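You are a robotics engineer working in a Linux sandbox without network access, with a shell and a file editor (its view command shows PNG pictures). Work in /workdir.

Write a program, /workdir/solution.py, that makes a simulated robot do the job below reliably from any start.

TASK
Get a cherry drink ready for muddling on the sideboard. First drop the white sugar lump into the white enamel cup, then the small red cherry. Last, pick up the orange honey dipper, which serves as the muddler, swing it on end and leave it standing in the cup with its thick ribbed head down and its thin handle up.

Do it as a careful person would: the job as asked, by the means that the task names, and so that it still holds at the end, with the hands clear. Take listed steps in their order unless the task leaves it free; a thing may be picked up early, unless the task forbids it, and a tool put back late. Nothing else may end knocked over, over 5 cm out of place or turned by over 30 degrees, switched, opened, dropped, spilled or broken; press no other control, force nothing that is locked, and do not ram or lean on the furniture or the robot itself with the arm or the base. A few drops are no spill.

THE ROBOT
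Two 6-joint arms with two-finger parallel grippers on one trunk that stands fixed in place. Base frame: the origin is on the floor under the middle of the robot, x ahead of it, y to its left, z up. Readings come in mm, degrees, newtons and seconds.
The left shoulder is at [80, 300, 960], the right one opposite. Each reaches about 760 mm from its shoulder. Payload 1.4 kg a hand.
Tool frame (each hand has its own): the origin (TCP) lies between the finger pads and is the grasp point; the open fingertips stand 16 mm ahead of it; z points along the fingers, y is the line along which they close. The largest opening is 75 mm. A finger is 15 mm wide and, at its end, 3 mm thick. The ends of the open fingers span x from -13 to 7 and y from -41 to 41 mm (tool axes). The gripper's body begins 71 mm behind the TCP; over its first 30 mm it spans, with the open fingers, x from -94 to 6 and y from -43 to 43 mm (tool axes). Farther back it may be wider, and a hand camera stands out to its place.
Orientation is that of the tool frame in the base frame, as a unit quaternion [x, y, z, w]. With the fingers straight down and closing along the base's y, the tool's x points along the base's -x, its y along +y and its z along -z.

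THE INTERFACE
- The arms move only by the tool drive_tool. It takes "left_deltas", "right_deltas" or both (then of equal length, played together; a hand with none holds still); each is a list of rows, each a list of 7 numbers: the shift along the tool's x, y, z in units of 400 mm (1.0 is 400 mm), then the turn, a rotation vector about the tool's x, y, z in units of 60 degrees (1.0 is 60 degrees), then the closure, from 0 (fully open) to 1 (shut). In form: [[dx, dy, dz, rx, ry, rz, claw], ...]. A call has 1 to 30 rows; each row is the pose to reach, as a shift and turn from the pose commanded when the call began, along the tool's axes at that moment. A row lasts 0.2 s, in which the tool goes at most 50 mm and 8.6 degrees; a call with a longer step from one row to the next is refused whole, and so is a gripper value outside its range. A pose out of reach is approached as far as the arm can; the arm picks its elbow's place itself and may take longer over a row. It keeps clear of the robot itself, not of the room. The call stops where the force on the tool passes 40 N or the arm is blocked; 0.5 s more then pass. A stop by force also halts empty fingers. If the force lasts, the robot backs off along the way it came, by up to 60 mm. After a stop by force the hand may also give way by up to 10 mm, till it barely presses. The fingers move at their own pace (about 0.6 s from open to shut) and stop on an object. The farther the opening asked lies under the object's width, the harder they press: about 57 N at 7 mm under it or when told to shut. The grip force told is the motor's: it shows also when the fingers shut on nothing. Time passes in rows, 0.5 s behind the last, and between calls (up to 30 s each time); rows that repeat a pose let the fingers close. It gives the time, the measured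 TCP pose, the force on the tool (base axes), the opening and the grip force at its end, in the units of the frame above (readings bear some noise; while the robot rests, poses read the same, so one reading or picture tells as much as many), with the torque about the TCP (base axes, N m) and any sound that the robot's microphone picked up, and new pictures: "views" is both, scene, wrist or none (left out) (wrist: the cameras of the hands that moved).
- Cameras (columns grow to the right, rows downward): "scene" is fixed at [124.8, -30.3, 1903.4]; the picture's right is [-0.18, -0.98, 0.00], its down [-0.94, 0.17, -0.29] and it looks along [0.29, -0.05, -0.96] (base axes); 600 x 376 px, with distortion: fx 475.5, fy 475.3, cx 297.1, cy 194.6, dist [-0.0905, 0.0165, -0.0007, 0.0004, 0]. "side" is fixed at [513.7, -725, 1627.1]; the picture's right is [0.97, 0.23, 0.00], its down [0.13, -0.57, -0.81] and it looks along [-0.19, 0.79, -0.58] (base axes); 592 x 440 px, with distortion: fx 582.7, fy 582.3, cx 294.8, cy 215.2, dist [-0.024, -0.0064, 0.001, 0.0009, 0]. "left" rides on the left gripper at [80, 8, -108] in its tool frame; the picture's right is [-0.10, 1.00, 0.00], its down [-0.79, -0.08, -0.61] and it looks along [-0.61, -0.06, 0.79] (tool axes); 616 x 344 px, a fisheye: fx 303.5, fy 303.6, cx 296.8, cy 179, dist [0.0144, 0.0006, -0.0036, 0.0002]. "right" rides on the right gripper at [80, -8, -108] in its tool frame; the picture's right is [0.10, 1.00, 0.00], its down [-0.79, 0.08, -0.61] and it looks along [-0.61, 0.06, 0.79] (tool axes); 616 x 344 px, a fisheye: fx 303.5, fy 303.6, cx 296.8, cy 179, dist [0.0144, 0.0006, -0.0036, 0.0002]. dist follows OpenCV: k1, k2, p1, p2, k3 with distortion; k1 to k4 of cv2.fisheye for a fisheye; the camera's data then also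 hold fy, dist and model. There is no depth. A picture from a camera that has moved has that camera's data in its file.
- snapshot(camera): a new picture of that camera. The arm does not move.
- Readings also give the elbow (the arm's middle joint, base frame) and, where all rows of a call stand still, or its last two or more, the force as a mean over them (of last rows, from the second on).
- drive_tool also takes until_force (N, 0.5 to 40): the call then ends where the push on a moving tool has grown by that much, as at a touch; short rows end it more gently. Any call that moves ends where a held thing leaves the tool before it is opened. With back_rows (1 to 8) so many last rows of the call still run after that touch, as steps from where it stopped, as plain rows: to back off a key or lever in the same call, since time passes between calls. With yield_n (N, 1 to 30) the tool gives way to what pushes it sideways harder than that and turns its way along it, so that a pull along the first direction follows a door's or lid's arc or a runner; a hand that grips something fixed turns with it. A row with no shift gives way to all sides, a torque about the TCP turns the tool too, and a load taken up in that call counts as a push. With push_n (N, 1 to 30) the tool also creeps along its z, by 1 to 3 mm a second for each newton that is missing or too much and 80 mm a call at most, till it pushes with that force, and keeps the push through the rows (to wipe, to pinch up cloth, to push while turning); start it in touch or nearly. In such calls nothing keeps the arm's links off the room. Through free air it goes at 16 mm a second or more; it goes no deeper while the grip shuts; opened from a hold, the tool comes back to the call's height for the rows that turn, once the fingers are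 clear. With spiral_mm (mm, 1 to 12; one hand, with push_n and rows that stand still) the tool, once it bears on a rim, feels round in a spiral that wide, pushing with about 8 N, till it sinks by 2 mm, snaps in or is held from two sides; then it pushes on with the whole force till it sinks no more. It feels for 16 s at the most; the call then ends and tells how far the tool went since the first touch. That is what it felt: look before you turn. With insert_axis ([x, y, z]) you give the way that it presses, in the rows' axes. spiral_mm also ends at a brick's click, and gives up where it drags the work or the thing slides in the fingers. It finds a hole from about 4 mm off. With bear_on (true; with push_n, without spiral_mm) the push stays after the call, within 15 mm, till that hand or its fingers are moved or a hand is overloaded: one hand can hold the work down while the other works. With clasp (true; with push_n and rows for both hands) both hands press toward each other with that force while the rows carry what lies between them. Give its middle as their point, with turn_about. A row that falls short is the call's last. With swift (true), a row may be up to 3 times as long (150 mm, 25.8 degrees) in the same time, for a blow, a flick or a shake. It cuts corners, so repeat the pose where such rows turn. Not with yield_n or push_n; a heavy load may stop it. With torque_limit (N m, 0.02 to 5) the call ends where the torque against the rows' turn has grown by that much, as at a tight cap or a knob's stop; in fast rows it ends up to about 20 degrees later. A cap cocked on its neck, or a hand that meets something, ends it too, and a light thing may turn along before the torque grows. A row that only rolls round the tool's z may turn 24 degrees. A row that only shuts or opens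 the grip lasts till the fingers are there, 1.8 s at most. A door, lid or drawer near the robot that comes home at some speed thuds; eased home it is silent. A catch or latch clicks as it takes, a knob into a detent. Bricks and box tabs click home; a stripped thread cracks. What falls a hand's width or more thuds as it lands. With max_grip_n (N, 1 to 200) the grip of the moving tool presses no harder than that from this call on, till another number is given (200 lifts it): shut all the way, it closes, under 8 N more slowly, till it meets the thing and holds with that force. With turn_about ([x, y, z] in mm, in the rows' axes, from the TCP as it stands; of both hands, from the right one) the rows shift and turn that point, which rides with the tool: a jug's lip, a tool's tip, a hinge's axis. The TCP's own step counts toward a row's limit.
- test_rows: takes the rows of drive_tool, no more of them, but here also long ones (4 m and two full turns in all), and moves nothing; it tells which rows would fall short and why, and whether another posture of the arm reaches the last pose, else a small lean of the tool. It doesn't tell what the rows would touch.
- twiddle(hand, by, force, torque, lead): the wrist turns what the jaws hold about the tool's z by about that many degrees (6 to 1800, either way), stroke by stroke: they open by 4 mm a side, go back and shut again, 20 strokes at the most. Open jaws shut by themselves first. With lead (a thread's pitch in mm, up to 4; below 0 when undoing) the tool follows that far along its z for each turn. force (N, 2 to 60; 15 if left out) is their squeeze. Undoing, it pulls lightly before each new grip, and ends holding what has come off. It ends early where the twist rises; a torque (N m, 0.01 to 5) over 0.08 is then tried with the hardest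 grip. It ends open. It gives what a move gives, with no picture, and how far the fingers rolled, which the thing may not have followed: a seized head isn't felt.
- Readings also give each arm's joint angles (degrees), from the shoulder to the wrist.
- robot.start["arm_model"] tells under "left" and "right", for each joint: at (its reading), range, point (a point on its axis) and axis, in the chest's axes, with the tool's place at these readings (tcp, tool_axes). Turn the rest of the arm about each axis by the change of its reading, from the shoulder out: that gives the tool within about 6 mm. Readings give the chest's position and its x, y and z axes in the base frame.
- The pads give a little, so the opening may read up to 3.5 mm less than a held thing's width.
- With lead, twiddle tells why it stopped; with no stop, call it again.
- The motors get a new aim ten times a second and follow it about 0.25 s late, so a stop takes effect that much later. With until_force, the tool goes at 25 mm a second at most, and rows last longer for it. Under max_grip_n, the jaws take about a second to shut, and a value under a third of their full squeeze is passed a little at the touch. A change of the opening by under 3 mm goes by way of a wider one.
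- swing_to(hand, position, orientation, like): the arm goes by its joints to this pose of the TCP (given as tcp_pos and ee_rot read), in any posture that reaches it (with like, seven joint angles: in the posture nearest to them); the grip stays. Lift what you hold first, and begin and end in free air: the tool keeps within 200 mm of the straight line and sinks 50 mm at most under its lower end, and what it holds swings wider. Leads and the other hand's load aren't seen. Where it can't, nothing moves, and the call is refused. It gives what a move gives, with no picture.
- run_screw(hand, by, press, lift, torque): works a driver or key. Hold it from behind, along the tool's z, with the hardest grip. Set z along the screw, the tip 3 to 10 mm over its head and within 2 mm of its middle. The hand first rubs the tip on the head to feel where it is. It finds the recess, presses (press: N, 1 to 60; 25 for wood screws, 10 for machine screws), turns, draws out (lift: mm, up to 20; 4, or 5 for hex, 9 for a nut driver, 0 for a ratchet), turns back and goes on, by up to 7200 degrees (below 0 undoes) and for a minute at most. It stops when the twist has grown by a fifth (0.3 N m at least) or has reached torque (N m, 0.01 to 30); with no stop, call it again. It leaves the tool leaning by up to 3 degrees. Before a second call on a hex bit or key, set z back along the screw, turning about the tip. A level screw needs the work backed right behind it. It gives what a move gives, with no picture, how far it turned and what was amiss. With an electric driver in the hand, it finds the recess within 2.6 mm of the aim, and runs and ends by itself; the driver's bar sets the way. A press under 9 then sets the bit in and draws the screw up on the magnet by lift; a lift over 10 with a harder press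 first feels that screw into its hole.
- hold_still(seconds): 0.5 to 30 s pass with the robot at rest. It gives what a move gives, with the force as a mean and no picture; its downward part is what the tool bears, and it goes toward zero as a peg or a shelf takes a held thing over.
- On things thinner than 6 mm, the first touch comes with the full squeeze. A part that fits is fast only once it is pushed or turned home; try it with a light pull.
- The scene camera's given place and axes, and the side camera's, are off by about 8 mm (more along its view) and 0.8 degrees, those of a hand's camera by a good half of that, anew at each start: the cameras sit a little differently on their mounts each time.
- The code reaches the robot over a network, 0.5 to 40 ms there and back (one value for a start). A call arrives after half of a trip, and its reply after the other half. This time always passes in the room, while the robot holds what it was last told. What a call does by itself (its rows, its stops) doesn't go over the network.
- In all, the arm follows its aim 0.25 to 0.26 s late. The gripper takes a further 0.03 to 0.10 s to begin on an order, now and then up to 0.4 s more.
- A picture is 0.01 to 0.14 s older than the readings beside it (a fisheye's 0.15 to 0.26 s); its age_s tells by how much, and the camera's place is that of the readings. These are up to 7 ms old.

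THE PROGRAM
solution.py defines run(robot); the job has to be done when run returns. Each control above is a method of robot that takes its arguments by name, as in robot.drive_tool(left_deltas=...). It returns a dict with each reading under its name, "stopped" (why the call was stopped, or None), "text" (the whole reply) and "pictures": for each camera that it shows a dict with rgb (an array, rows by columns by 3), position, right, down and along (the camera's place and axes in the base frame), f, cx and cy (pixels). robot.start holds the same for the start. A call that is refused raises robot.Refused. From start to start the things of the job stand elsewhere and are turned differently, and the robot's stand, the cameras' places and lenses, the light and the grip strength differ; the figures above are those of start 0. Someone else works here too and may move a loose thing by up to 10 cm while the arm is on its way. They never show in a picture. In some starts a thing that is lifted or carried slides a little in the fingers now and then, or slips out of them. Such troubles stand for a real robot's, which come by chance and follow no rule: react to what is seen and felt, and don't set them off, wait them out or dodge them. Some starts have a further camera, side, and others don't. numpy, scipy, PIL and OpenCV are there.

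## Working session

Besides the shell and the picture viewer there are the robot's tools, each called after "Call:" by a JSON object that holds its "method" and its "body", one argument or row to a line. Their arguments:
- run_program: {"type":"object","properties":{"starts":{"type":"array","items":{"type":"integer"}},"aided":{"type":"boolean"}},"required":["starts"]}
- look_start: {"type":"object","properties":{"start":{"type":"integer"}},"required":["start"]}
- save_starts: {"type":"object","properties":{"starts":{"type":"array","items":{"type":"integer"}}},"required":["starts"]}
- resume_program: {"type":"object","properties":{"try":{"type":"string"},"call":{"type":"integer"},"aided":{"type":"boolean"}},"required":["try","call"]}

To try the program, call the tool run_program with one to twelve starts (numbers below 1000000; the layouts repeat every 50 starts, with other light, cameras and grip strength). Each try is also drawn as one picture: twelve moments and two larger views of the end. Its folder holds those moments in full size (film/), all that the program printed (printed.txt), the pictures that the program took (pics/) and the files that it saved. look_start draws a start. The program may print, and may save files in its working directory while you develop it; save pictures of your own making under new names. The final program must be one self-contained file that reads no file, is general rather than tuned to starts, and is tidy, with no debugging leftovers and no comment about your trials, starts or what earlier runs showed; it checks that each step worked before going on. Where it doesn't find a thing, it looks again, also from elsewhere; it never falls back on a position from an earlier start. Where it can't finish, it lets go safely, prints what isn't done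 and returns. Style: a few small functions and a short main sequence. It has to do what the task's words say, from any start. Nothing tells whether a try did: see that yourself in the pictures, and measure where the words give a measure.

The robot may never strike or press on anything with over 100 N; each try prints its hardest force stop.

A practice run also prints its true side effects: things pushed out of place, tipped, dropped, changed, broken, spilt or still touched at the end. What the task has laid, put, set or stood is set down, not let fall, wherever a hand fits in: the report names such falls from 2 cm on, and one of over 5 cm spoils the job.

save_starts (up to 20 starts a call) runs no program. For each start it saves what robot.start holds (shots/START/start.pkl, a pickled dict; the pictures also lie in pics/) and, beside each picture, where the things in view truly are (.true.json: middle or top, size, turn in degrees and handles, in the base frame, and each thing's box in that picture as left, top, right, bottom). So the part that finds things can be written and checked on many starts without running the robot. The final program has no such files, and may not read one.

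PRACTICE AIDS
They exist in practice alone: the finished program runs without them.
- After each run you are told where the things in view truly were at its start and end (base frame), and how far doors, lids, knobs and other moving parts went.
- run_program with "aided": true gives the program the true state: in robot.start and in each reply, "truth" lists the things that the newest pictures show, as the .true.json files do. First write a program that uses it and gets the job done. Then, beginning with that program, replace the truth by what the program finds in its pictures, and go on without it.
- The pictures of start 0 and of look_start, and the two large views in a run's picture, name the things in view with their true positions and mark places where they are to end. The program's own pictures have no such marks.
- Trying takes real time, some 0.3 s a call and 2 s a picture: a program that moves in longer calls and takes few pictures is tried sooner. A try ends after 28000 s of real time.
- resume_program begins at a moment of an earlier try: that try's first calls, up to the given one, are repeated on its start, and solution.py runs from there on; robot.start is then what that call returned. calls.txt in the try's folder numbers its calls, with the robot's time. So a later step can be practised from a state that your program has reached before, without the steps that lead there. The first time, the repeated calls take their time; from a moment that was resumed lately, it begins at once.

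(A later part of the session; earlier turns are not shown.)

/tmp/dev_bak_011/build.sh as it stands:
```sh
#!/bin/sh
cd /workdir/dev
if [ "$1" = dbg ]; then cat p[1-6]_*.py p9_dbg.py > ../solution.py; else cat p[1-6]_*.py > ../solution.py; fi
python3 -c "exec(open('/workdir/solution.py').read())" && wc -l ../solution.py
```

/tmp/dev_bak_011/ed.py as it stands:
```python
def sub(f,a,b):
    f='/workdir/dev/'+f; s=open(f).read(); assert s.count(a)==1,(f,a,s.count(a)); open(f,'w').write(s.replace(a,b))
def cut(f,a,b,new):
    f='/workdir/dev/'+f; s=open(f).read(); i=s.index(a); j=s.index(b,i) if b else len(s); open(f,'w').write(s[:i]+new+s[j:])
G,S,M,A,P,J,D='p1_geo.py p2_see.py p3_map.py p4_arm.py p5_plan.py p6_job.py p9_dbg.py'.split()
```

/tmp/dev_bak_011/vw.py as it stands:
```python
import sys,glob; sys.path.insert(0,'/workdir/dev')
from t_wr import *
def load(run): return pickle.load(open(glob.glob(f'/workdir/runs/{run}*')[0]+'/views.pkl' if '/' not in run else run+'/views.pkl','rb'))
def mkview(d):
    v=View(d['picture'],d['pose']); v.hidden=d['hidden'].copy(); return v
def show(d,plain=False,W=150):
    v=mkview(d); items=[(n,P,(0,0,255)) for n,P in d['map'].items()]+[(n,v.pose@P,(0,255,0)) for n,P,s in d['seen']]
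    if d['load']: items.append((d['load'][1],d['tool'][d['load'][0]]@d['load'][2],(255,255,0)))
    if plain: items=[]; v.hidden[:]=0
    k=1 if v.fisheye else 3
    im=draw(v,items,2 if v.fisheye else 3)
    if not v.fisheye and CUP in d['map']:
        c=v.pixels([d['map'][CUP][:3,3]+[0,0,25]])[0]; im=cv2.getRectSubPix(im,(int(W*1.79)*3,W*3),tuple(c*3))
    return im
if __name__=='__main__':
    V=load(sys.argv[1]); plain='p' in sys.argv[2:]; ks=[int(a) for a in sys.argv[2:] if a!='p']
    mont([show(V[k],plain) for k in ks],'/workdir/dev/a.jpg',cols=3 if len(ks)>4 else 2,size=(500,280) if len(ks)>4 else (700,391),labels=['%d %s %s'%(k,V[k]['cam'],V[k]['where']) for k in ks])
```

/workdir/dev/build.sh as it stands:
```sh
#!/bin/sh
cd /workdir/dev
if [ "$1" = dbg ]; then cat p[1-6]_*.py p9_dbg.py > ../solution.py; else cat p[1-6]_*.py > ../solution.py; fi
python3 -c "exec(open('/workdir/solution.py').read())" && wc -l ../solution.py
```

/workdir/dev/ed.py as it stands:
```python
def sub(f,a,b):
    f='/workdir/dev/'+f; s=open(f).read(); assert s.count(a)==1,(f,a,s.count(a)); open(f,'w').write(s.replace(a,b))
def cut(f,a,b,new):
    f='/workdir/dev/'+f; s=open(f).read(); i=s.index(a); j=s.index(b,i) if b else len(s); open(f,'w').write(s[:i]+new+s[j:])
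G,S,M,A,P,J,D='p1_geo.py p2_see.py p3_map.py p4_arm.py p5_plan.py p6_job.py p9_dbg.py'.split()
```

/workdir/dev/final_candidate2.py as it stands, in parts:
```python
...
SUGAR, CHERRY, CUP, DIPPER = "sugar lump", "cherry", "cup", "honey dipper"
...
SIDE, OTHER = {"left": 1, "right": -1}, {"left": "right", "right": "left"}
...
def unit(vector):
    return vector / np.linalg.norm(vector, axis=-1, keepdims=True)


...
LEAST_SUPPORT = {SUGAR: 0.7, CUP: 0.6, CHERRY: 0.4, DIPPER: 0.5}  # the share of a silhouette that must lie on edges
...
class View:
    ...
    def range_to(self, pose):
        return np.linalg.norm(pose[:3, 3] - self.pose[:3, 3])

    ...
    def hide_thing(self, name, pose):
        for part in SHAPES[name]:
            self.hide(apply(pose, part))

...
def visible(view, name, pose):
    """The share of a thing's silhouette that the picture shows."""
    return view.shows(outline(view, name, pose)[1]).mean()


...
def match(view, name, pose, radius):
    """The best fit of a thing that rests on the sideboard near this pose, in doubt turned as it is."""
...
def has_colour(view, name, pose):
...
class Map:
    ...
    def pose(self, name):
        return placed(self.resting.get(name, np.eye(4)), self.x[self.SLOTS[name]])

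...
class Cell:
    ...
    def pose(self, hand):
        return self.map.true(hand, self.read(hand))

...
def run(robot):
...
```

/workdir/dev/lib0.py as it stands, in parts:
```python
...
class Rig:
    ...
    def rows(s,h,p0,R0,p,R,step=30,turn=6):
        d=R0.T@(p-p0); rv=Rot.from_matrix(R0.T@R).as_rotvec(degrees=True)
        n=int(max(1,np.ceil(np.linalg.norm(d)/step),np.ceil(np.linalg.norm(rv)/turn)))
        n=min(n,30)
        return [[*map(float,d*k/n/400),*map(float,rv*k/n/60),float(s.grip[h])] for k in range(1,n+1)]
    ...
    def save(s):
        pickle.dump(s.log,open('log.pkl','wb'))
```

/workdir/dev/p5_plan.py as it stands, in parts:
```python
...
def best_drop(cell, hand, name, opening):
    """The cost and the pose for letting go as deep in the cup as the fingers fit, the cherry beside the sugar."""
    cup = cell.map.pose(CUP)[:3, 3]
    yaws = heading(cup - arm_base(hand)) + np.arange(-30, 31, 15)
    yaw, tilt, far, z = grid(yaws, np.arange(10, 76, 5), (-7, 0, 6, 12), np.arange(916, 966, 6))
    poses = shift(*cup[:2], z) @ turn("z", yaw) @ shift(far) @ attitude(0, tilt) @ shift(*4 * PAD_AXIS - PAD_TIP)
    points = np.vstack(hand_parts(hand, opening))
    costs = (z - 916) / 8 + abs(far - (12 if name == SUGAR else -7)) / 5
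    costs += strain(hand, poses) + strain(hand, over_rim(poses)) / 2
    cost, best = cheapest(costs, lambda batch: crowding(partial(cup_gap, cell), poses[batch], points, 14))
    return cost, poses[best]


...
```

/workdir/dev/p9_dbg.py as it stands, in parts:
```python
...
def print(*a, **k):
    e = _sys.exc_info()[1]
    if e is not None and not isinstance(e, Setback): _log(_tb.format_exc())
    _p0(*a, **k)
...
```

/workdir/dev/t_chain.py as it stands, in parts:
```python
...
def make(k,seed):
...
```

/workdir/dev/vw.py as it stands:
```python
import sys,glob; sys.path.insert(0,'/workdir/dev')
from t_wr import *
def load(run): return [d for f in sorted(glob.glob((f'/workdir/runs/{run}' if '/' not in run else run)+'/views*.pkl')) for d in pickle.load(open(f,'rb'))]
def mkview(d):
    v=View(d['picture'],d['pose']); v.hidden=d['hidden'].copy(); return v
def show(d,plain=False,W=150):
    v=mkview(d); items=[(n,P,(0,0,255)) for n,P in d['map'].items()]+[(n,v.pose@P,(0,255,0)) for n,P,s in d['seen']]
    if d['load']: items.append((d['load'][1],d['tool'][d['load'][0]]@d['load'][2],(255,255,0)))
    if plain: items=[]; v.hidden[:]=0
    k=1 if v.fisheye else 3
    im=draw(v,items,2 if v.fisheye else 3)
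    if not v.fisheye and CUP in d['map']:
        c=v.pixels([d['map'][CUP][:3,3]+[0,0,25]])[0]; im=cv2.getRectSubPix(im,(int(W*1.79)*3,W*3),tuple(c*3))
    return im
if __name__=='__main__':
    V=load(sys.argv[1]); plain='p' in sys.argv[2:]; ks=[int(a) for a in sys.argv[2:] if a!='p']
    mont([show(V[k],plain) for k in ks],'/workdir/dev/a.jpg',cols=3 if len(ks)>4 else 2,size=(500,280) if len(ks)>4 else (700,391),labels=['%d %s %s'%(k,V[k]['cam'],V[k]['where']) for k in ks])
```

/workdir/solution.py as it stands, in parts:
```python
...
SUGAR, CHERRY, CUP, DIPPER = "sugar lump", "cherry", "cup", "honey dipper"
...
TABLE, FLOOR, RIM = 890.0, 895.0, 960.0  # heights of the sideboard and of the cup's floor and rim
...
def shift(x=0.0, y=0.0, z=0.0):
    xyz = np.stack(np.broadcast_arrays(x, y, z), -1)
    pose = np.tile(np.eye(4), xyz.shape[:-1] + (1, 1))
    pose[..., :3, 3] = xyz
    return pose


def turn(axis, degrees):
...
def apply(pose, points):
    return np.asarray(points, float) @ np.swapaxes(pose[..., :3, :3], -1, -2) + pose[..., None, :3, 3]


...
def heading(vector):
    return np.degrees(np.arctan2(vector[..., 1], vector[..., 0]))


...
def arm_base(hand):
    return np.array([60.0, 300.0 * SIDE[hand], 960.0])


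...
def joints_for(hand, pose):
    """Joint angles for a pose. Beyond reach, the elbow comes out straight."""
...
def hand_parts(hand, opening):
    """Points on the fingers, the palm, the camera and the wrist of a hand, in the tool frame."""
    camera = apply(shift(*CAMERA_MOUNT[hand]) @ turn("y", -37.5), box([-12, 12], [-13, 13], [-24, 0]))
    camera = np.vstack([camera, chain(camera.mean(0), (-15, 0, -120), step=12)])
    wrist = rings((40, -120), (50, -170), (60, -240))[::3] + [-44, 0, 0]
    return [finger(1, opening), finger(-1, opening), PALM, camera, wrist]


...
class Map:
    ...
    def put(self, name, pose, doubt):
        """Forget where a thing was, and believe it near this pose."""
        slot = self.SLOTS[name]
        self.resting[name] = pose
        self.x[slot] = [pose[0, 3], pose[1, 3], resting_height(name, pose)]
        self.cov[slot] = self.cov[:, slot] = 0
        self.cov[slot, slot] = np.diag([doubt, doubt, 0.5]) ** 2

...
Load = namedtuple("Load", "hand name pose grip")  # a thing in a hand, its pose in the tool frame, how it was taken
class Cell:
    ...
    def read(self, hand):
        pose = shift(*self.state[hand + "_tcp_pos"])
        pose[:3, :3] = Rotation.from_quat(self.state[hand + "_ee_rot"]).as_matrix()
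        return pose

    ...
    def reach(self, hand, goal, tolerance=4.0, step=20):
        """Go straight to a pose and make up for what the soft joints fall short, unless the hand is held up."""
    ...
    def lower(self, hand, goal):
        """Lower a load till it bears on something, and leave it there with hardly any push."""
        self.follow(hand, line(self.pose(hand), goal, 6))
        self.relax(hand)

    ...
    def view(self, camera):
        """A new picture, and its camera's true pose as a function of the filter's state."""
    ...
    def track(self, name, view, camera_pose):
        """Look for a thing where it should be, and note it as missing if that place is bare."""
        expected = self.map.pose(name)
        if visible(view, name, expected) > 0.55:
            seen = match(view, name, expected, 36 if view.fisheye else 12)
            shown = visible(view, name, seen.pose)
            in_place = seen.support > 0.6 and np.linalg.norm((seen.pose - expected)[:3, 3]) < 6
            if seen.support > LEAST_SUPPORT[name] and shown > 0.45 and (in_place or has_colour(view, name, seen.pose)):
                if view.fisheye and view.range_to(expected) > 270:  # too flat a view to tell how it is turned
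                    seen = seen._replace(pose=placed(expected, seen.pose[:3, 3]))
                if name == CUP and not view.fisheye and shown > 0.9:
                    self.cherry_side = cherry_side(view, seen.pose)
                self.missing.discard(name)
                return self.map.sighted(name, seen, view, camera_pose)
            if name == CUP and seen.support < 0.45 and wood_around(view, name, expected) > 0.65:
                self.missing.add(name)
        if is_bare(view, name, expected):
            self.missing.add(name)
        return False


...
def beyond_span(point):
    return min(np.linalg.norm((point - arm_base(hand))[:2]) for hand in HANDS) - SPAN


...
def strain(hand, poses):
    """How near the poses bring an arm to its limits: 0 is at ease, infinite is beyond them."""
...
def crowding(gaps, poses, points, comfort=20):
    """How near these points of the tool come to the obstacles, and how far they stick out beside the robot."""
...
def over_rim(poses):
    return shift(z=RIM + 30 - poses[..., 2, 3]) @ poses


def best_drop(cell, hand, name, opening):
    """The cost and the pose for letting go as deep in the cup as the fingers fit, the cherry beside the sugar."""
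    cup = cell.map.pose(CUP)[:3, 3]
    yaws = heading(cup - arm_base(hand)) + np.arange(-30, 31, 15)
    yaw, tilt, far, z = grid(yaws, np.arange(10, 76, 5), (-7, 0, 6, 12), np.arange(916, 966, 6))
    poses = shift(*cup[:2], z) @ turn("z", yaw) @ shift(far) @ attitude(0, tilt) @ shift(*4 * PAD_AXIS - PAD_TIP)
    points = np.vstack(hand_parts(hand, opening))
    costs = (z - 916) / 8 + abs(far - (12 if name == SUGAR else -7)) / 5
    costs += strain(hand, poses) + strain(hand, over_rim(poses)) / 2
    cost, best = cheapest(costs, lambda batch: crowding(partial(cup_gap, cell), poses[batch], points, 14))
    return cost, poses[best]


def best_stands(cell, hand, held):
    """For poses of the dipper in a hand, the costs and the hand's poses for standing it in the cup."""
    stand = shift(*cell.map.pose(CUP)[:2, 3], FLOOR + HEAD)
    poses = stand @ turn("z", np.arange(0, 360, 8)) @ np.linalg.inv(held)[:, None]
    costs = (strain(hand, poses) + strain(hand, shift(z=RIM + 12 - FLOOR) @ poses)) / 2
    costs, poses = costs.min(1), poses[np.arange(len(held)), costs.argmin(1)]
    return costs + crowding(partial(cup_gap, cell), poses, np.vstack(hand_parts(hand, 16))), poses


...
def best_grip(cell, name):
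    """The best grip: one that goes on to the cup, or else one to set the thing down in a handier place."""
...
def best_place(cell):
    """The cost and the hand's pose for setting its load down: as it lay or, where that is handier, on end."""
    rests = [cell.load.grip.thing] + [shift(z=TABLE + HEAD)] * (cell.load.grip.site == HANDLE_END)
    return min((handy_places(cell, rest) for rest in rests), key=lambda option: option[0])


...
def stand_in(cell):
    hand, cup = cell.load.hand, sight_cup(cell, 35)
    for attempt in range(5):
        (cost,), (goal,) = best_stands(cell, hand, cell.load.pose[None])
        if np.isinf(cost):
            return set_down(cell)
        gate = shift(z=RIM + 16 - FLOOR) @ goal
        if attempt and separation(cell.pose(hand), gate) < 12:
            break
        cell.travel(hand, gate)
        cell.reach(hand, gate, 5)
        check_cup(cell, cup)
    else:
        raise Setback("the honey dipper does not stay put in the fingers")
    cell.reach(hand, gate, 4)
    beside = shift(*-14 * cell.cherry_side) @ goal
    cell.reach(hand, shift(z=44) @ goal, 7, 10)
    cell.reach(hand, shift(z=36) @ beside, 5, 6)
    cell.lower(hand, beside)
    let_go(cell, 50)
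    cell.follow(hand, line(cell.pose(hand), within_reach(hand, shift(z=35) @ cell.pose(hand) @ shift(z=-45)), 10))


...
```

Call:
{"method": "resume_program", "body": {
  "try": "039_start549",
  "call": 91,
  "aided": true
}}

```text
start 549: the program ran to its end; ended at 863 s after 815 calls; force stops 0; side effects: none; picture: runs/041_start549/film.png
truly, at the start (base frame, mm): sugar lump middle [656.0, 224.0, 896.0], turned -158.0 degrees; enamel cup middle [696.0, 95.0, 925.0], turned 118.0 degrees; cherry middle [637.0, 278.0, 900.0], turned -83.0 degrees; honey dipper middle [571.0, -192.0, 906.0], turned 34.0 degrees; boiled potato middle [486.0, -290.0, 913.0], turned 72.0 degrees; boiled potato dish middle [546.0, -290.0, 902.0], turned -90.0 degrees; boiled potato middle [546.0, -290.0, 913.0], turned 99.0 degrees; left sideboard drawer middle [538.0, 270.0, 774.0], slid to 0.0 (shut 0.0, open 256.0); right sideboard drawer middle [538.0, -270.0, 774.0], slid to 0.0 (shut 0.0, open 256.0); ricer saucer middle [563.0, -440.0, 910.0], turned -90.0 degrees; boiled potato middle [606.0, -290.0, 913.0], turned 81.0 degrees; potato ricer middle [579.0, -440.0, 983.0], turned -90.0 degrees
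truly, at the end (base frame, mm): sugar lump middle [766.0, 90.0, 900.0], turned -128.0 degrees; enamel cup middle [776.0, 87.0, 925.0], turned 122.0 degrees; cherry middle [535.0, 206.0, 900.0], turned -87.0 degrees; honey dipper middle [571.0, -192.0, 906.0], turned 34.0 degrees; boiled potato middle [486.0, -290.0, 913.0], turned 72.0 degrees; boiled potato middle [546.0, -290.0, 913.0], turned 99.0 degrees; boiled potato dish middle [546.0, -290.0, 902.0], turned -90.0 degrees; boiled potato middle [606.0, -290.0, 913.0], turned 81.0 degrees; ricer saucer middle [563.0, -440.0, 910.0], turned -90.0 degrees; left sideboard drawer middle [538.0, 270.0, 774.0], slid to 0.0 (shut 0.0, open 256.0); potato ricer middle [579.0, -440.0, 983.0], turned -90.0 degrees; right sideboard drawer middle [538.0, -270.0, 774.0], slid to 0.0 (shut 0.0, open 256.0); potato ricer lever middle [671.0, -440.0, 1211.0], turned to 98.0 degrees (shut 0.0, open 98.0)
truly, parts that move: left sideboard drawer slides from 0 (shut) to 256 (open) mm: 0 at the start, 0 to 0 on the way, 0 at the end; right sideboard drawer slides from 0 (shut) to 256 (open) mm: 0 at the start, 0 to 0 on the way, 0 at the end; potato ricer lever turns from 0 (shut) to 98 (open) degrees: 98 at the start, 98 to 98 on the way, 98 at the end; bay leaf drawer slides from 0 (shut) to 98 (open) mm: 0 at the start, 0 to 0 on the way, 0 at the end; vanilla drawer slides from 0 (shut) to 98 (open) mm: 0 at the start, 0 to 0 on the way, 0 at the end; star anise drawer slides from 0 (shut) to 98 (open) mm: 0 at the start, 0 to 0 on the way, 0 at the end; nutmeg drawer slides from 0 (shut) to 98 (open) mm: 0 at the start, 0 to 0 on the way, 0 at the end; cinnamon drawer slides from 0 (shut) to 98 (open) mm: 0 at the start,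 0 to 0 on the way, 0 at the end
Trying again: the cup is not where it was.
Trying again: the cup is not where it was.
Trying again: the cup is not where it was.
Trying again: the cup is not where it was.
Trying again: the cup is not where it was.
Trying again: the cup is not where it was.
Trying again: the cup is not where it was.
Trying again: the cup is not where it was.
Trying again: the cup is not where it was.
Trying again: the cup is not where it was.
Trying again: the cup is not where it was.
Trying again: the cup is not where it was.
Trying again: the cup is not where it was.
Trying again: the cup is not where it was.
Trying again: the cup is not where it was.
Trying again: the cup is not where it was.
Trying again: the cup is not where it was.
Trying again: the cup is not where it was.
Trying again: the cup is not where it was.
Trying again: the cup is not where it was.
Trying again: the cup is not where it was.
Trying again: the cup is not where it was.
Trying again: the cup is not where it was.
Trying again: the cup is not where it was.
Trying again: the cup is not where it was.
Trying again: the cup is not where it was.
Trying again: the cup is not where it was.
Not done: the cherry is not in the cup.
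```

```bash
cd /workdir; cp dev/final_candidate2.py solution.py; awk '/sight_cup/{f=1} f' runs/041_start549/log.txt | grep 'view\|SETBACK\|MISS' | head -32 | cut -c1-170
```

```text
#58 view15 scene look<check_cup<sight_cup T:sug(638 62 995 21 984)
#60 view16 left look<check_cup<sight_cup T:
#62 view17 right look<check_cup<sight_cup T: | Shon e1.1 s0.97 | Scup e0.7 s0.97 | Lcup e6.5 s0.93 | Rhon e1.0 s0.93 | Rche e4.6 s0.80
#68 view18 left look<check_cup<drop_in T:sug(776 80 990 48 976)
#70 view19 right look<check_cup<drop_in T: | Rhon e3.0 s0.75 | Rcup e77.4 s0.62 NEW(853 235) | Rche e3.9 s0.90
SETBACK the cup is not where it was
#76 view20 scene look<search T:sug(518 246 1002 2 995)
#78 view21 left look<search T:
#80 view22 right look<search T: | Shon e1.2 s0.97 | Sche e0.6 s0.88 | Scup e161.6 s1.00 NEW(769 79) | Lche e5.4 s0.90 | Lhon e4.9 s0.87 | Rhon e1.0 s0.83 | Rcup e3.7 s0.8
#83 view23 scene look<check_cup<sight_cup T:sug(636 68 1003 22 992)
#85 view24 left look<check_cup<sight_cup T:
#87 view25 right look<check_cup<sight_cup T: | Shon e0.8 s0.97 | Scup e0.7 s1.00 | Lcup e4.9 s0.93 | Rhon e0.8 s0.83 | Rcup e1.5 s0.70 | Rche e3.2 s0.80
#92 view26 left look<check_cup<drop_in T:sug(775 79 995 49 981)
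#94 view27 right look<check_cup<drop_in T: | Rhon e0.5 s0.86 | Rche e3.2 s0.75
SETBACK the cup is not where it was
#100 view28 scene look<search T:sug(514 245 999 1 993)
#102 view29 left look<search T:
#104 view30 right look<search T: | Shon e0.5 s0.97 side(-0.9 -0.5) | Scup e0.4 s1.00 | Sche e0.8 s0.65 | Lche e4.9 s0.87 | Lhon e2.4 s0.85 | Rhon e0.3 s0.79 | Rcup e1.8 s
#108 view31 scene look<check_cup<sight_cup T:sug(640 64 996 22 985)
#110 view32 left look<check_cup<sight_cup T:
#112 view33 right look<check_cup<sight_cup T: | Shon e0.4 s0.97 | Scup e0.6 s0.91 | Lcup e4.5 s0.88 | Rhon e0.6 s0.86 | Rche e2.9 s0.80
#117 view34 left look<check_cup<drop_in T:sug(775 80 997 49 983)
#119 view35 right look<check_cup<drop_in T:sug(775 81 997 49 983) | Rhon e1.0 s0.91 | Rche e2.4 s0.90
SETBACK the cup is not where it was
#125 view36 scene look<search T:sug(511 244 1002 1 995)
#127 view37 left look<search T:
#129 view38 right look<search T: | Shon e0.3 s0.97 side(-0.9 -0.5) | Scup e0.6 s1.00 | Sche e3.4 s0.55 | Lche e2.5 s0.69 | Lhon e0.7 s0.80 | Rhon e2.0 s0.68 | Rcup e2.3 s
#132 view39 scene look<check_cup<sight_cup T:sug(637 69 1008 22 997)
#134 view40 left look<check_cup<sight_cup T:
#136 view41 right look<check_cup<sight_cup T: | Shon e0.4 s0.97 | Scup e0.7 s1.03 | Lcup e2.7 s0.97 | Rhon e1.1 s0.87 | Rcup e4.6 s0.63 | Rche e3.0 s0.80
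#141 view42 left look<check_cup<drop_in T:sug(776 79 995 49 981)
#143 view43 right look<check_cup<drop_in T: | Rhon e2.6 s0.75 | Rcup e78.2 s0.62 NEW(741 144) | Rche e2.4 s0.80
```

```bash
cd /workdir && python3 dev/vw.py 041_start549 24 25 26 27 >/dev/null
```

```text
(no output)
```

View /workdir/dev/a.jpg

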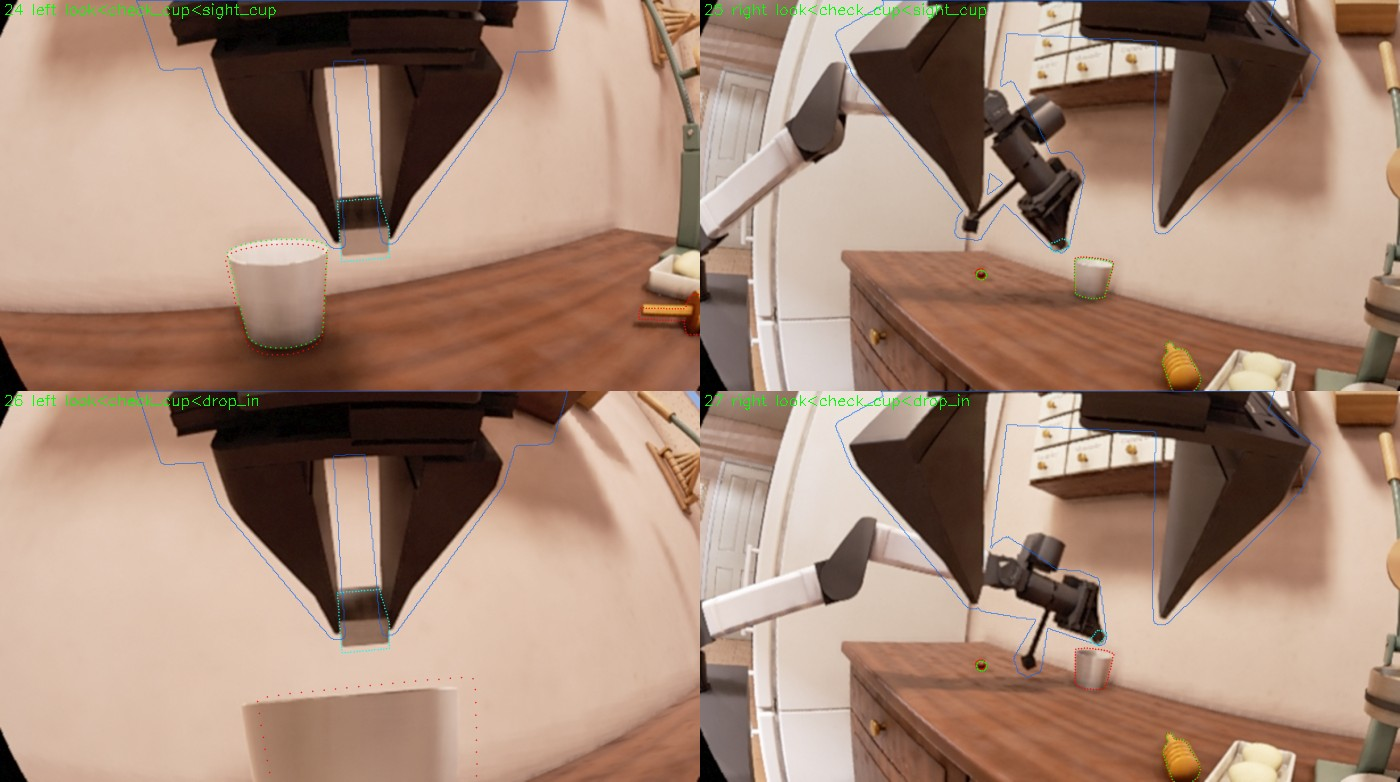

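```bash
cd /workdir && cat > dev/t_cupfar.py <<'E'
import sys; sys.path.insert(0,'/workdir/dev')
from vw import *
V=load(sys.argv[1]); n=0
for k,d in enumerate(V):
    if 'check_cup' in d['where'] and 'sight_cup' not in d['where'] and d['load'] and d['cam']==OTHER[d['load'][0]] and CUP in d['map']:
        v=mkview(d); v.hide_thing(d['load'][1],d['tool'][d['load'][0]]@d['load'][2]); E=d['map'][CUP]; out=[]
        for r in (6,12,36):
            s=match(v,CUP,E,r); out.append('r%d s%.2f d%.0f col%d'%(r,s.support,np.linalg.norm(np.cross(unit(E[:3,3]-v.pose[:3,3]),(s.pose-E)[:3,3])),has_colour(v,CUP,s.pose)))
        print(k,'range %.0f vis %.2f'%(v.range_to(E),visible(v,CUP,E)),out,[round(s,2) for nm,_,s in d['seen'] if nm==CUP]); n+=1
        if n>=int(sys.argv[2]): break
E
python3 dev/t_cupfar.py 041_start549 14; python3 dev/t_cupfar.py 040_start549 8
```

```text
19 range 722 vis 0.96 ['r6 s0.61 d1 col1', 'r12 s0.61 d1 col1', 'r36 s0.54 d78 col1'] [np.float64(0.62)]
27 range 718 vis 1.00 ['r6 s0.77 d2 col1', 'r12 s0.77 d2 col1', 'r36 s0.54 d79 col1'] []
35 range 719 vis 1.00 ['r6 s0.68 d2 col1', 'r12 s0.68 d2 col1', 'r36 s0.58 d78 col1'] []
43 range 722 vis 1.00 ['r6 s0.74 d1 col1', 'r12 s0.74 d1 col1', 'r36 s0.62 d79 col1'] [np.float64(0.62)]
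51 range 723 vis 0.94 ['r6 s0.58 d1 col1', 'r12 s0.58 d1 col1', 'r36 s0.58 d78 col1'] []
59 range 724 vis 0.92 ['r6 s0.63 d0 col1', 'r12 s0.63 d0 col1', 'r36 s0.58 d79 col1'] []
67 range 726 vis 1.00 ['r6 s0.77 d0 col1', 'r12 s0.77 d0 col1', 'r36 s0.62 d79 col1'] []
89 range 711 vis 0.98 ['r6 s0.79 d2 col1', 'r12 s0.79 d2 col1', 'r36 s0.79 d2 col1'] [np.float64(0.79)]
102 range 712 vis 1.00 ['r6 s0.67 d1 col1', 'r12 s0.67 d1 col1', 'r36 s0.62 d79 col1'] [np.float64(0.62)]
110 range 712 vis 1.00 ['r6 s0.75 d3 col1', 'r12 s0.75 d3 col1', 'r36 s0.58 d77 col1'] []
118 range 712 vis 1.00 ['r6 s0.69 d2 col1', 'r12 s0.69 d2 col1', 'r36 s0.56 d78 col1'] []
126 range 712 vis 1.00 ['r6 s0.71 d1 col1', 'r12 s0.71 d1 col1', 'r36 s0.57 d78 col1'] []
134 range 712 vis 0.98 ['r6 s0.67 d1 col1', 'r12 s0.67 d1 col1', 'r36 s0.57 d78 col1'] []
142 range 712 vis 1.00 ['r6 s0.66 d1 col1', 'r12 s0.66 d1 col1', 'r36 s0.57 d79 col1'] []
19 range 662 vis 0.87 ['r6 s0.72 d1 col1', 'r12 s0.72 d1 col1', 'r36 s0.72 d1 col1'] [np.float64(0.7)]
32 range 665 vis 0.89 ['r6 s0.73 d1 col1', 'r12 s0.73 d1 col1', 'r36 s0.73 d1 col1'] [np.float64(0.73)]
82 range 667 vis 1.00 ['r6 s0.77 d1 col1', 'r12 s0.77 d1 col1', 'r36 s0.77 d1 col1'] [np.float64(0.77)]
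```

```bash
cd /workdir && cat > dev/t_two.py <<'E'
import sys,glob,os; sys.path.insert(0,'/workdir/dev')
os.environ['OMP_NUM_THREADS']=os.environ['OPENBLAS_NUM_THREADS']='1'
from vw import *
import multiprocessing,collections
def job(run):
    V=load(run); c=collections.Counter(); rows=[]
    for k,d in enumerate(V):
        if d['cam']=='scene' or k%2: continue
        v=mkview(d)
        if d['load']: v.hide_thing(d['load'][1],d['tool'][d['load'][0]]@d['load'][2])
        for n in sorted(d['map'],key=lambda n:v.range_to(d['map'][n])):
            E=d['map'][n]
            if visible(v,n,E)>0.55:
                a,b=match(v,n,E,8),match(v,n,E,36); off=lambda s:np.linalg.norm(np.cross(unit(E[:3,3]-v.pose[:3,3]),(s.pose-E)[:3,3]))
                c['all']+=1; T=d['truth'].get(n)
                if a.support>b.support and a.support>LEAST_SUPPORT[n] and np.linalg.norm((a.pose-b.pose)[:3,3])>6:
                    c['changed']+=1; rows.append('%s v%d %s rng%.0f small s%.2f d%.0f | wide s%.2f d%.0f | map err %.0f'%(run[-8:],k,n[:3],v.range_to(E),a.support,off(a),b.support,off(b),np.linalg.norm((E@[0,0,24*(n==DIPPER),1])[:2]-T['centre'][:2]) if T else -1))
                v.hide_thing(n,E)
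    return c,rows
if __name__=='__main__':
    runs=[f for p in sys.argv[1:] for f in sorted(glob.glob('/workdir/runs/'+p+'*')) if glob.glob(f+'/views*.pkl')]
    res=multiprocessing.Pool().map(job,runs,1); print(len(runs),sum((c for c,_ in res),collections.Counter()))
    for r in [r for _,rows in res for r in rows][:45]: print(r)
E
time timeout 400 python3 dev/t_two.py 031_ 032_ 038_start291 040_
```

```text
26 Counter({'all': 1005, 'changed': 5})
start116 v64 hon rng289 small s0.79 d4 | wide s0.60 d25 | map err 13
start118 v26 cup rng173 small s0.69 d0 | wide s0.65 d9 | map err 18
start120 v42 cup rng269 small s0.66 d2 | wide s0.23 d34 | map err 11
start133 v24 che rng221 small s0.75 d4 | wide s0.72 d6 | map err 8
start549 v46 cup rng384 small s0.67 d1 | wide s0.36 d29 | map err 12
real	0m55.170s
user	1m39.462s
sys	0m1.250s
```

```bash
cd /workdir && python3 - <<'E'
import sys; sys.path.insert(0,'/workdir/dev')
from ed import *
sub(A,'''            seen = match(view, name, expected, 36 if view.fisheye else 12)
''','''            fits = [match(view, name, expected, radius) for radius in ((36, 8) if view.fisheye else (12,))]
            seen = max(fits, key=lambda fit: fit.support)
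''')
sub(P,'''def best_stands(cell, hand, held):
''','''def over_floor(cell, hand, poses, height):
    """Poses that stand the dipper in the cup, raised by a height. At a far cup, it leans toward the arm."""
    cup = cell.map.pose(CUP)[:3, 3]
    foot = shift(*cup[:2], FLOOR) @ turn("z", heading(cup - arm_base(hand)))
    lean = np.clip((beyond_span(cup) - 45 + height / 5) / 2, 0, 28)
    return shift(z=height + lean / 4) @ foot @ turn("y", -lean) @ np.linalg.inv(foot) @ poses


def best_stands(cell, hand, held):
''')
sub(P,'''    costs = (strain(hand, poses) + strain(hand, shift(z=RIM + 12 - FLOOR) @ poses)) / 2
    costs, poses = costs.min(1), poses[np.arange(len(held)), costs.argmin(1)]
    return costs + crowding(partial(cup_gap, cell), poses, np.vstack(hand_parts(hand, 16))), poses
''','''    costs = sum(strain(hand, over_floor(cell, hand, poses, height)) for height in (0, RIM + 12 - FLOOR)) / 2
    costs, poses = costs.min(1), poses[np.arange(len(held)), costs.argmin(1)]
    points = np.vstack(hand_parts(hand, 16))
    return costs + crowding(partial(cup_gap, cell), over_floor(cell, hand, poses, 0), points), poses
''')
sub(J,'''        gate = shift(z=RIM + 16 - FLOOR) @ goal
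''','''        gate = over_floor(cell, hand, goal, RIM + 16 - FLOOR)
''')
sub(J,'''    cell.reach(hand, shift(z=44) @ goal, 7, 10)
    cell.reach(hand, shift(z=36) @ beside, 5, 6)
    cell.lower(hand, beside)
''','''    cell.reach(hand, over_floor(cell, hand, goal, 44), 7, 10)
    cell.reach(hand, over_floor(cell, hand, beside, 36), 5, 6)
    cell.lower(hand, over_floor(cell, hand, beside, 0))
''')
E
sh dev/build.sh dbg
cat > dev/t_far.py <<'E'
import sys; sys.argv=['x','/workdir/solution.py','0-0']
exec(open('/workdir/dev/t_chain.py').read().split("if __name__")[0])
for r in (670,690,710,725,735,747,753,760):
    cell,cup,dip,yaw=make(49,0); p=arm_base('left')[:2]+r*unit(np.array([716,-213.]))
    cell.map.put(CUP,shift(*p),1); out=[]
    for n in (SUGAR,CHERRY):
        c,g=best_drop(cell,'left',n,32); out.append('%s %.1f'%(n[:3],c))
    ch=[]
    for i in range(4):
        gr=best_grip(cell,DIPPER); cell.tried.append(gr); ch.append('%s %s %.1f'%(gr.hand[0],'D' if gr.direct else 'r',gr.cost))
        if np.isinf(gr.cost) or gr.direct: break
        H=np.linalg.inv(gr.pose)@gr.thing; cell.load=Load(gr.hand,DIPPER,H,gr); del cell.map.resting[DIPPER]
        c,q=best_place(cell); cell.map.put(DIPPER,q@H if np.isfinite(c) else gr.thing,1); cell.load=None
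    if gr.direct:
        (c,),(g,)=best_stands(cell,gr.hand,(np.linalg.inv(gr.pose)@gr.thing)[None])
        for h in (81,44,0):
            q=over_floor(cell,gr.hand,shift(13,-4)@g if h==0 else g,h); ch.append('h%d tilt%.0f el%.0f low%.0f'%(h,np.degrees(np.arccos(-q[2,2])),joints_for(gr.hand,q)[2],apply(q,np.vstack(hand_parts(gr.hand,16)))[:,2].min()-TABLE))
    cell.map.put(SUGAR,shift(600,200),1); gs=best_grip(cell,SUGAR)
    print(r,out,ch,'sugar direct',gs.direct)
E
python3 dev/t_far.py
```

```text
1562 ../solution.py
670 ['sug 6.3', 'che 7.8'] ['r r 8.6', 'l D 1.6', 'h81 tilt74 el47 low105', 'h44 tilt74 el55 low68', 'h0 tilt74 el56 low24'] sugar direct True
690 ['sug 6.8', 'che 8.3'] ['r r 8.6', 'l D 2.0', 'h81 tilt78 el43 low95', 'h44 tilt78 el51 low58', 'h0 tilt78 el51 low14'] sugar direct True
710 ['sug 7.9', 'che 9.0'] ['r r 8.6', 'l D 2.0', 'h81 tilt84 el46 low82', 'h44 tilt80 el45 low54', 'h0 tilt78 el40 low14'] sugar direct True
725 ['sug 9.4', 'che 10.1'] ['r r 8.6', 'l D 2.3', 'h81 tilt87 el48 low75', 'h44 tilt83 el47 low47', 'h0 tilt79 el35 low15'] sugar direct True
735 ['sug 12.0', 'che 11.7'] ['r r 8.6', 'l D 2.5', 'h81 tilt84 el44 low79', 'h44 tilt80 el43 low52', 'h0 tilt76 el29 low22'] sugar direct True
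747 ['sug 18.3', 'che 17.3'] ['r r 8.6', 'l D 2.9', 'h81 tilt86 el46 low73', 'h44 tilt82 el44 low46', 'h0 tilt78 el31 low17'] sugar direct True
753 ['sug inf', 'che inf'] ['r r 8.6', 'l D 3.8', 'h81 tilt85 el45 low75', 'h44 tilt81 el43 low49', 'h0 tilt77 el29 low21'] sugar direct False
760 ['sug inf', 'che inf'] ['r r 8.6', 'l D 9.5', 'h81 tilt86 el41 low71', 'h44 tilt85 el45 low37', 'h0 tilt80 el33 low11'] sugar direct False
```

```bash
cd /workdir && cat > dev/t_far2.py <<'E'
import sys; sys.argv=['x','/workdir/solution.py','0-0']
exec(open('/workdir/dev/t_chain.py').read().split("if __name__")[0])
import inspect
src=open('/workdir/solution.py').read(); a=src.index('def best_drop'); b=src.index('\n\n\n',a)
exec(src[a:b].replace('best_drop','best_drop2').replace('np.arange(10, 76, 5)','np.arange(10, 86, 5)').replace('np.arange(916, 966, 6)','np.arange(916, 978, 6)'))
for r in (400,500,560,600,640,670,700,725,735,747,755,765,772):
    cell,cup,dip,yaw=make(49,0); p=arm_base('left')[:2]+r*unit(np.array([716,-213.]))
    cell.map.put(CUP,shift(*p),1); out=[]
    for n in (SUGAR,CHERRY):
        for f in (best_drop,best_drop2):
            c,g=f(cell,'left',n,32); out.append('%s %4.1f z%.0f t%.0f el%.0f'%(n[:3],c,g[2,3],np.degrees(np.arccos(-g[2,2])),joints_for('left',over_rim(g))[2]))
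    print(r,' | '.join(out))
E
python3 dev/t_far2.py
```

```text
400 sug  4.4 z955 t35 el86 | sug  4.4 z955 t35 el86 | che  5.0 z958 t10 el53 | che  5.0 z958 t10 el53
500 sug  4.4 z955 t35 el53 | sug  4.4 z955 t35 el53 | che  5.6 z969 t25 el40 | che  5.6 z969 t25 el40
560 sug  4.7 z961 t40 el39 | sug  4.7 z961 t40 el39 | che  6.1 z973 t35 el35 | che  6.1 z973 t35 el35
600 sug  5.3 z960 t45 el29 | sug  5.3 z960 t45 el29 | che  6.3 z972 t45 el41 | che  6.3 z972 t45 el41
640 sug  5.8 z964 t55 el34 | sug  5.8 z964 t55 el34 | che  6.8 z971 t50 el31 | che  6.8 z976 t55 el45
670 sug  6.3 z968 t65 el41 | sug  6.3 z968 t65 el41 | che  7.8 z969 t60 el41 | che  6.8 z975 t60 el41
700 sug  7.3 z967 t70 el34 | sug  6.9 z973 t70 el34 | che  8.5 z968 t65 el34 | che  7.1 z974 t65 el34
725 sug  9.4 z966 t75 el26 | sug  7.5 z977 t80 el37 | che 10.1 z967 t70 el29 | che  7.5 z978 t75 el40
735 sug 12.0 z966 t75 el22 | sug  8.0 z977 t80 el29 | che 11.7 z966 t75 el28 | che  7.6 z977 t80 el43
747 sug 18.3 z966 t75 el14 | sug  9.9 z977 t80 el24 | che 17.3 z966 t75 el14 | che  7.6 z977 t80 el35
755 sug  inf z928 t10 el0 | sug 11.5 z977 t80 el22 | che  inf z928 t10 el0 | che  8.1 z977 t80 el29
765 sug  inf z928 t10 el0 | sug 15.3 z977 t80 el18 | che  inf z928 t10 el0 | che 11.5 z977 t80 el18
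772 sug  inf z928 t10 el0 | sug  inf z928 t10 el0 | che  inf z928 t10 el0 | che  inf z928 t10 el0
```

```bash
cd /workdir && python3 - <<'E'
import sys; sys.path.insert(0,'/workdir/dev')
from ed import *
sub(P,'np.arange(10, 76, 5), (-7, 0, 6, 12), np.arange(916, 966, 6))','np.arange(10, 86, 5), (-7, 0, 6, 12), np.arange(916, 978, 6))')
E
sh dev/build.sh dbg
```

```text
1562 ../solution.py
```

Call:
{"method": "resume_program", "body": {
  "try": "039_start549",
  "call": 91,
  "aided": true
}}

```text
start 549: the program ran to its end; ended at 341 s after 249 calls; force stops 0; side effects: none; picture: runs/042_start549/film.png
truly, at the start (base frame, mm): sugar lump middle [656.0, 224.0, 896.0], turned -158.0 degrees; enamel cup middle [696.0, 95.0, 925.0], turned 118.0 degrees; cherry middle [637.0, 278.0, 900.0], turned -83.0 degrees; honey dipper middle [571.0, -192.0, 906.0], turned 34.0 degrees; boiled potato middle [486.0, -290.0, 913.0], turned 72.0 degrees; boiled potato dish middle [546.0, -290.0, 902.0], turned -90.0 degrees; boiled potato middle [546.0, -290.0, 913.0], turned 99.0 degrees; left sideboard drawer middle [538.0, 270.0, 774.0], slid to 0.0 (shut 0.0, open 256.0); right sideboard drawer middle [538.0, -270.0, 774.0], slid to 0.0 (shut 0.0, open 256.0); ricer saucer middle [563.0, -440.0, 910.0], turned -90.0 degrees; boiled potato middle [606.0, -290.0, 913.0], turned 81.0 degrees; potato ricer middle [579.0, -440.0, 983.0], turned -90.0 degrees
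truly, at the end (base frame, mm): sugar lump middle [757.0, 69.0, 900.0], turned 136.0 degrees; enamel cup middle [762.0, 80.0, 925.0], turned 118.0 degrees; cherry middle [771.0, 96.0, 904.0], turned 106.0 degrees; honey dipper middle [758.0, 74.0, 956.0], turned 46.0 degrees; boiled potato middle [486.0, -290.0, 913.0], turned 72.0 degrees; boiled potato middle [546.0, -290.0, 913.0], turned 99.0 degrees; boiled potato dish middle [546.0, -290.0, 902.0], turned -90.0 degrees; boiled potato middle [606.0, -290.0, 913.0], turned 81.0 degrees; left sideboard drawer middle [538.0, 270.0, 774.0], slid to 0.0 (shut 0.0, open 256.0); ricer saucer middle [563.0, -440.0, 910.0], turned -90.0 degrees; potato ricer middle [579.0, -440.0, 983.0], turned -90.0 degrees; right sideboard drawer middle [538.0, -270.0, 774.0], slid to 0.0 (shut 0.0, open 256.0); potato ricer lever middle [671.0, -440.0, 1211.0], turned to 98.0 degrees (shut 0.0, open 98.0)
truly, parts that move: left sideboard drawer slides from 0 (shut) to 256 (open) mm: 0 at the start, 0 to 0 on the way, 0 at the end; right sideboard drawer slides from 0 (shut) to 256 (open) mm: 0 at the start, 0 to 0 on the way, 0 at the end; potato ricer lever turns from 0 (shut) to 98 (open) degrees: 98 at the start, 98 to 98 on the way, 98 at the end; bay leaf drawer slides from 0 (shut) to 98 (open) mm: 0 at the start, 0 to 0 on the way, 0 at the end; vanilla drawer slides from 0 (shut) to 98 (open) mm: 0 at the start, 0 to 0 on the way, 0 at the end; star anise drawer slides from 0 (shut) to 98 (open) mm: 0 at the start, 0 to 0 on the way, 0 at the end; nutmeg drawer slides from 0 (shut) to 98 (open) mm: 0 at the start, 0 to 0 on the way, 0 at the end; cinnamon drawer slides from 0 (shut) to 98 (open) mm: 0 at the start, 0 to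 0 on the way, 0 at the end
```

```bash
cd /workdir; awk '/stand_in/{f=1} f' runs/042_start549/log.txt | tail -26 | cut -c1-230; grep -n 'cup(' runs/042_start549/log.txt | cut -c1-150; python3 -c "
from PIL import Image
a=Image.open('runs/042_start549/film.png'); a.crop((0,400,1280,1000)).convert('RGB').save('dev/a.jpg')"
```

```text
#217 view56 left look<check_cup<sight_cup T:
#219 view57 right look<check_cup<sight_cup T: | HELD was ang 28.4 grip(-3 -0 6) foot(-157 -29 991) | HELD fit ang 25.4 grip(-3 -0 13) foot(-156 -29 988) | Scup e0.5 s0.97 | Rcup e12.6 s0.64
#221 t316 travel<stand_in l n7 at (733 112 1080) err (1.7 0.8 -2.1 -0.2 -0.1 0.5) lead (2 2 -1) el47 low 91.6 F (-3 -0 -0) w 8.8 52.3  
#222 t317 reach<stand_in l n2 at (731 111 1060) err (0.2 -0.6 1.3 -0.0 -0.2 -0.0) lead (2 2 -3) el52 low 71.5 F (-4 0 1) w 8.8 52.4  
#224 view58 left look<check_cup<stand_in T:hon(750 87 1035 114 982)
#226 view59 right look<check_cup<stand_in T: | HELD was ang 25.4 grip(-3 -0 13) foot(0 -0 983) | HELD fit ang 29.4 grip(-4 -0 14) foot(7 -3 986) | Rcup e1.5 s0.62
#227 t320 reach<stand_in l n1 at (729 112 1057) err (-1.2 0.7 -2.2 0.1 -0.2 -0.1) lead (3 1 -0) el48 low 76.8 F (-13 4 -4) w 8.8 51.6  
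#228 t321 reach<stand_in l n4 at (735 111 1028) err (0.0 0.3 3.7 0.1 -0.4 -0.2) lead (3 1 -4) el45 low 51.7 F (-9 2 -1) w 8.8 52.1  
#229 t323 reach<stand_in l n4 at (734 102 1023) err (3.3 5.2 7.2 0.0 -0.9 0.3) lead (-0 -4 -11) el45 low 47.2 F (-1 2 2) w 8.8 52.0  
#230 t324 reach<stand_in l n2 at (733 99 1021) err (1.4 0.9 3.0 0.0 -0.4 0.1) lead (-2 -5 -14) el45 low 44.4 F (1 0 4) w 8.8 51.8  
#231 t324 reach<stand_in l n1 at (732 97 1017) err (0.3 -0.0 0.3 0.1 0.2 0.3) lead (-2 -5 -15) el45 low 41.0 F (0 1 1) w 8.8 52.4  
#232 t326 lower<stand_in l n6 at (734 95 987) err (-1.6 -0.5 4.8 -0.4 -0.7 0.2) lead (-1 -4 -19) el44 low 9.4 F (-5 3 2) w 8.8 51.9  
#233 t327 relax<lower<stand_in l n1 at (735 95 987) err (-0.4 -2.6 -12.8 0.2 1.6 -0.4) lead (-1 -2 -7) el44 low 10.1 F (-8 2 -1) w 8.8 51.9  
#234 t328 set_opening<let_go<stand_in l n1 at (735 95 988) err (-0.2 -0.4 0.2 -0.0 0.0 -0.2) lead (-0 -1 -7) el44 low 25.2 F (-1 -0 0) w 50.3 0.1  
#235 t330 stand_in l n7 at (695 108 1020) err (1.6 -0.9 -13.5 0.3 1.2 0.1) lead (-2 -0 7) el58 low 60.5 F (10 -4 1) w 50.3 0.1  
#236 t331 rise<recover l n5 at (690 109 1126) err (-4.9 0.4 17.1 -0.6 -1.7 -0.1) lead (2 -1 -10) el36 low 162.7 F (-8 3 -4) w 50.3 0.0  
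   SHORT ["left joints allow a turn about the tool's z of: [110.0, -120.0]"] (-16 40 35 28 3 2) (-16 42 34 29 3 2) [18.6, 39.3, 0.0, 49.6, 12.0, 88.9, -6.2]
#237 t332 reach<rise<recover l n1 at (696 107 1103) err (1.1 -1.1 -6.1 0.2 0.5 -0.2) lead (1 0 -4) el35 low 145.2 F (2 -1 1) w 50.3 0.0  
#239 t337 travel<park<search l n16 at (315 254 1085) err (2.3 -0.8 3.8 -0.1 0.1 0.1) lead (-2 1 -3) el106 low 180.9 F (1 -2 2) w 75.0 0.0  
#240 view60 scene look<search<is_in_cup T:sug(757 69 900 0 894) cup(762 80 925 0 890) che(771 96 904 124 887) hon(758 74 956 90 906)
#242 view61 left look<search<is_in_cup T:
#244 view62 right look<search<is_in_cup T: side(-0.9 -0.5) | Scup e13.1 s1.00 | Lcup e13.5 s0.71 | Rcup e6.6 s0.68
   MISSING {'honey dipper'}
#246 view63 left is_in_cup T:
#248 view64 right is_in_cup T:
CPU 22
2:#4 view0 left calibrate<get_ready T:sug(535 182 896 0 890) cup(776 87 925 0 890) che(637 278 900 14 886) hon(571 -192 906 0 890)
181:#240 view60 scene look<search<is_in_cup T:sug(757 69 900 0 894) cup(762 80 925 0 890) che(771 96 904 124 887) hon(758 74 956 90 906)
```

View /workdir/dev/a.jpg

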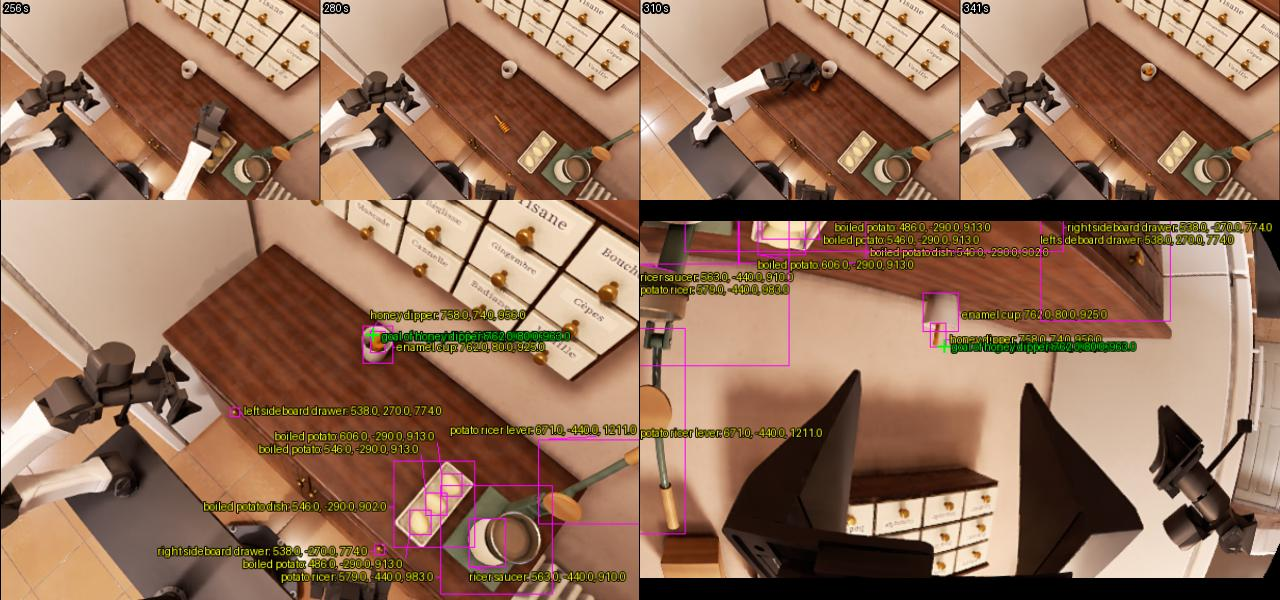

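```bash
cd /workdir && sh dev/build.sh && awk 'length>120{print FILENAME":"NR": "length}' solution.py; python3 -c "
import ast;ast.parse(open('/workdir/solution.py').read())" && cp solution.py dev/final_candidate3.py && mkdir -p dev/v4 && cp dev/p[1-6]*.py dev/v4/; diff dev/final_candidate2.py solution.py | grep -c '^[<>]'
```

```text
1480 ../solution.py
26
```

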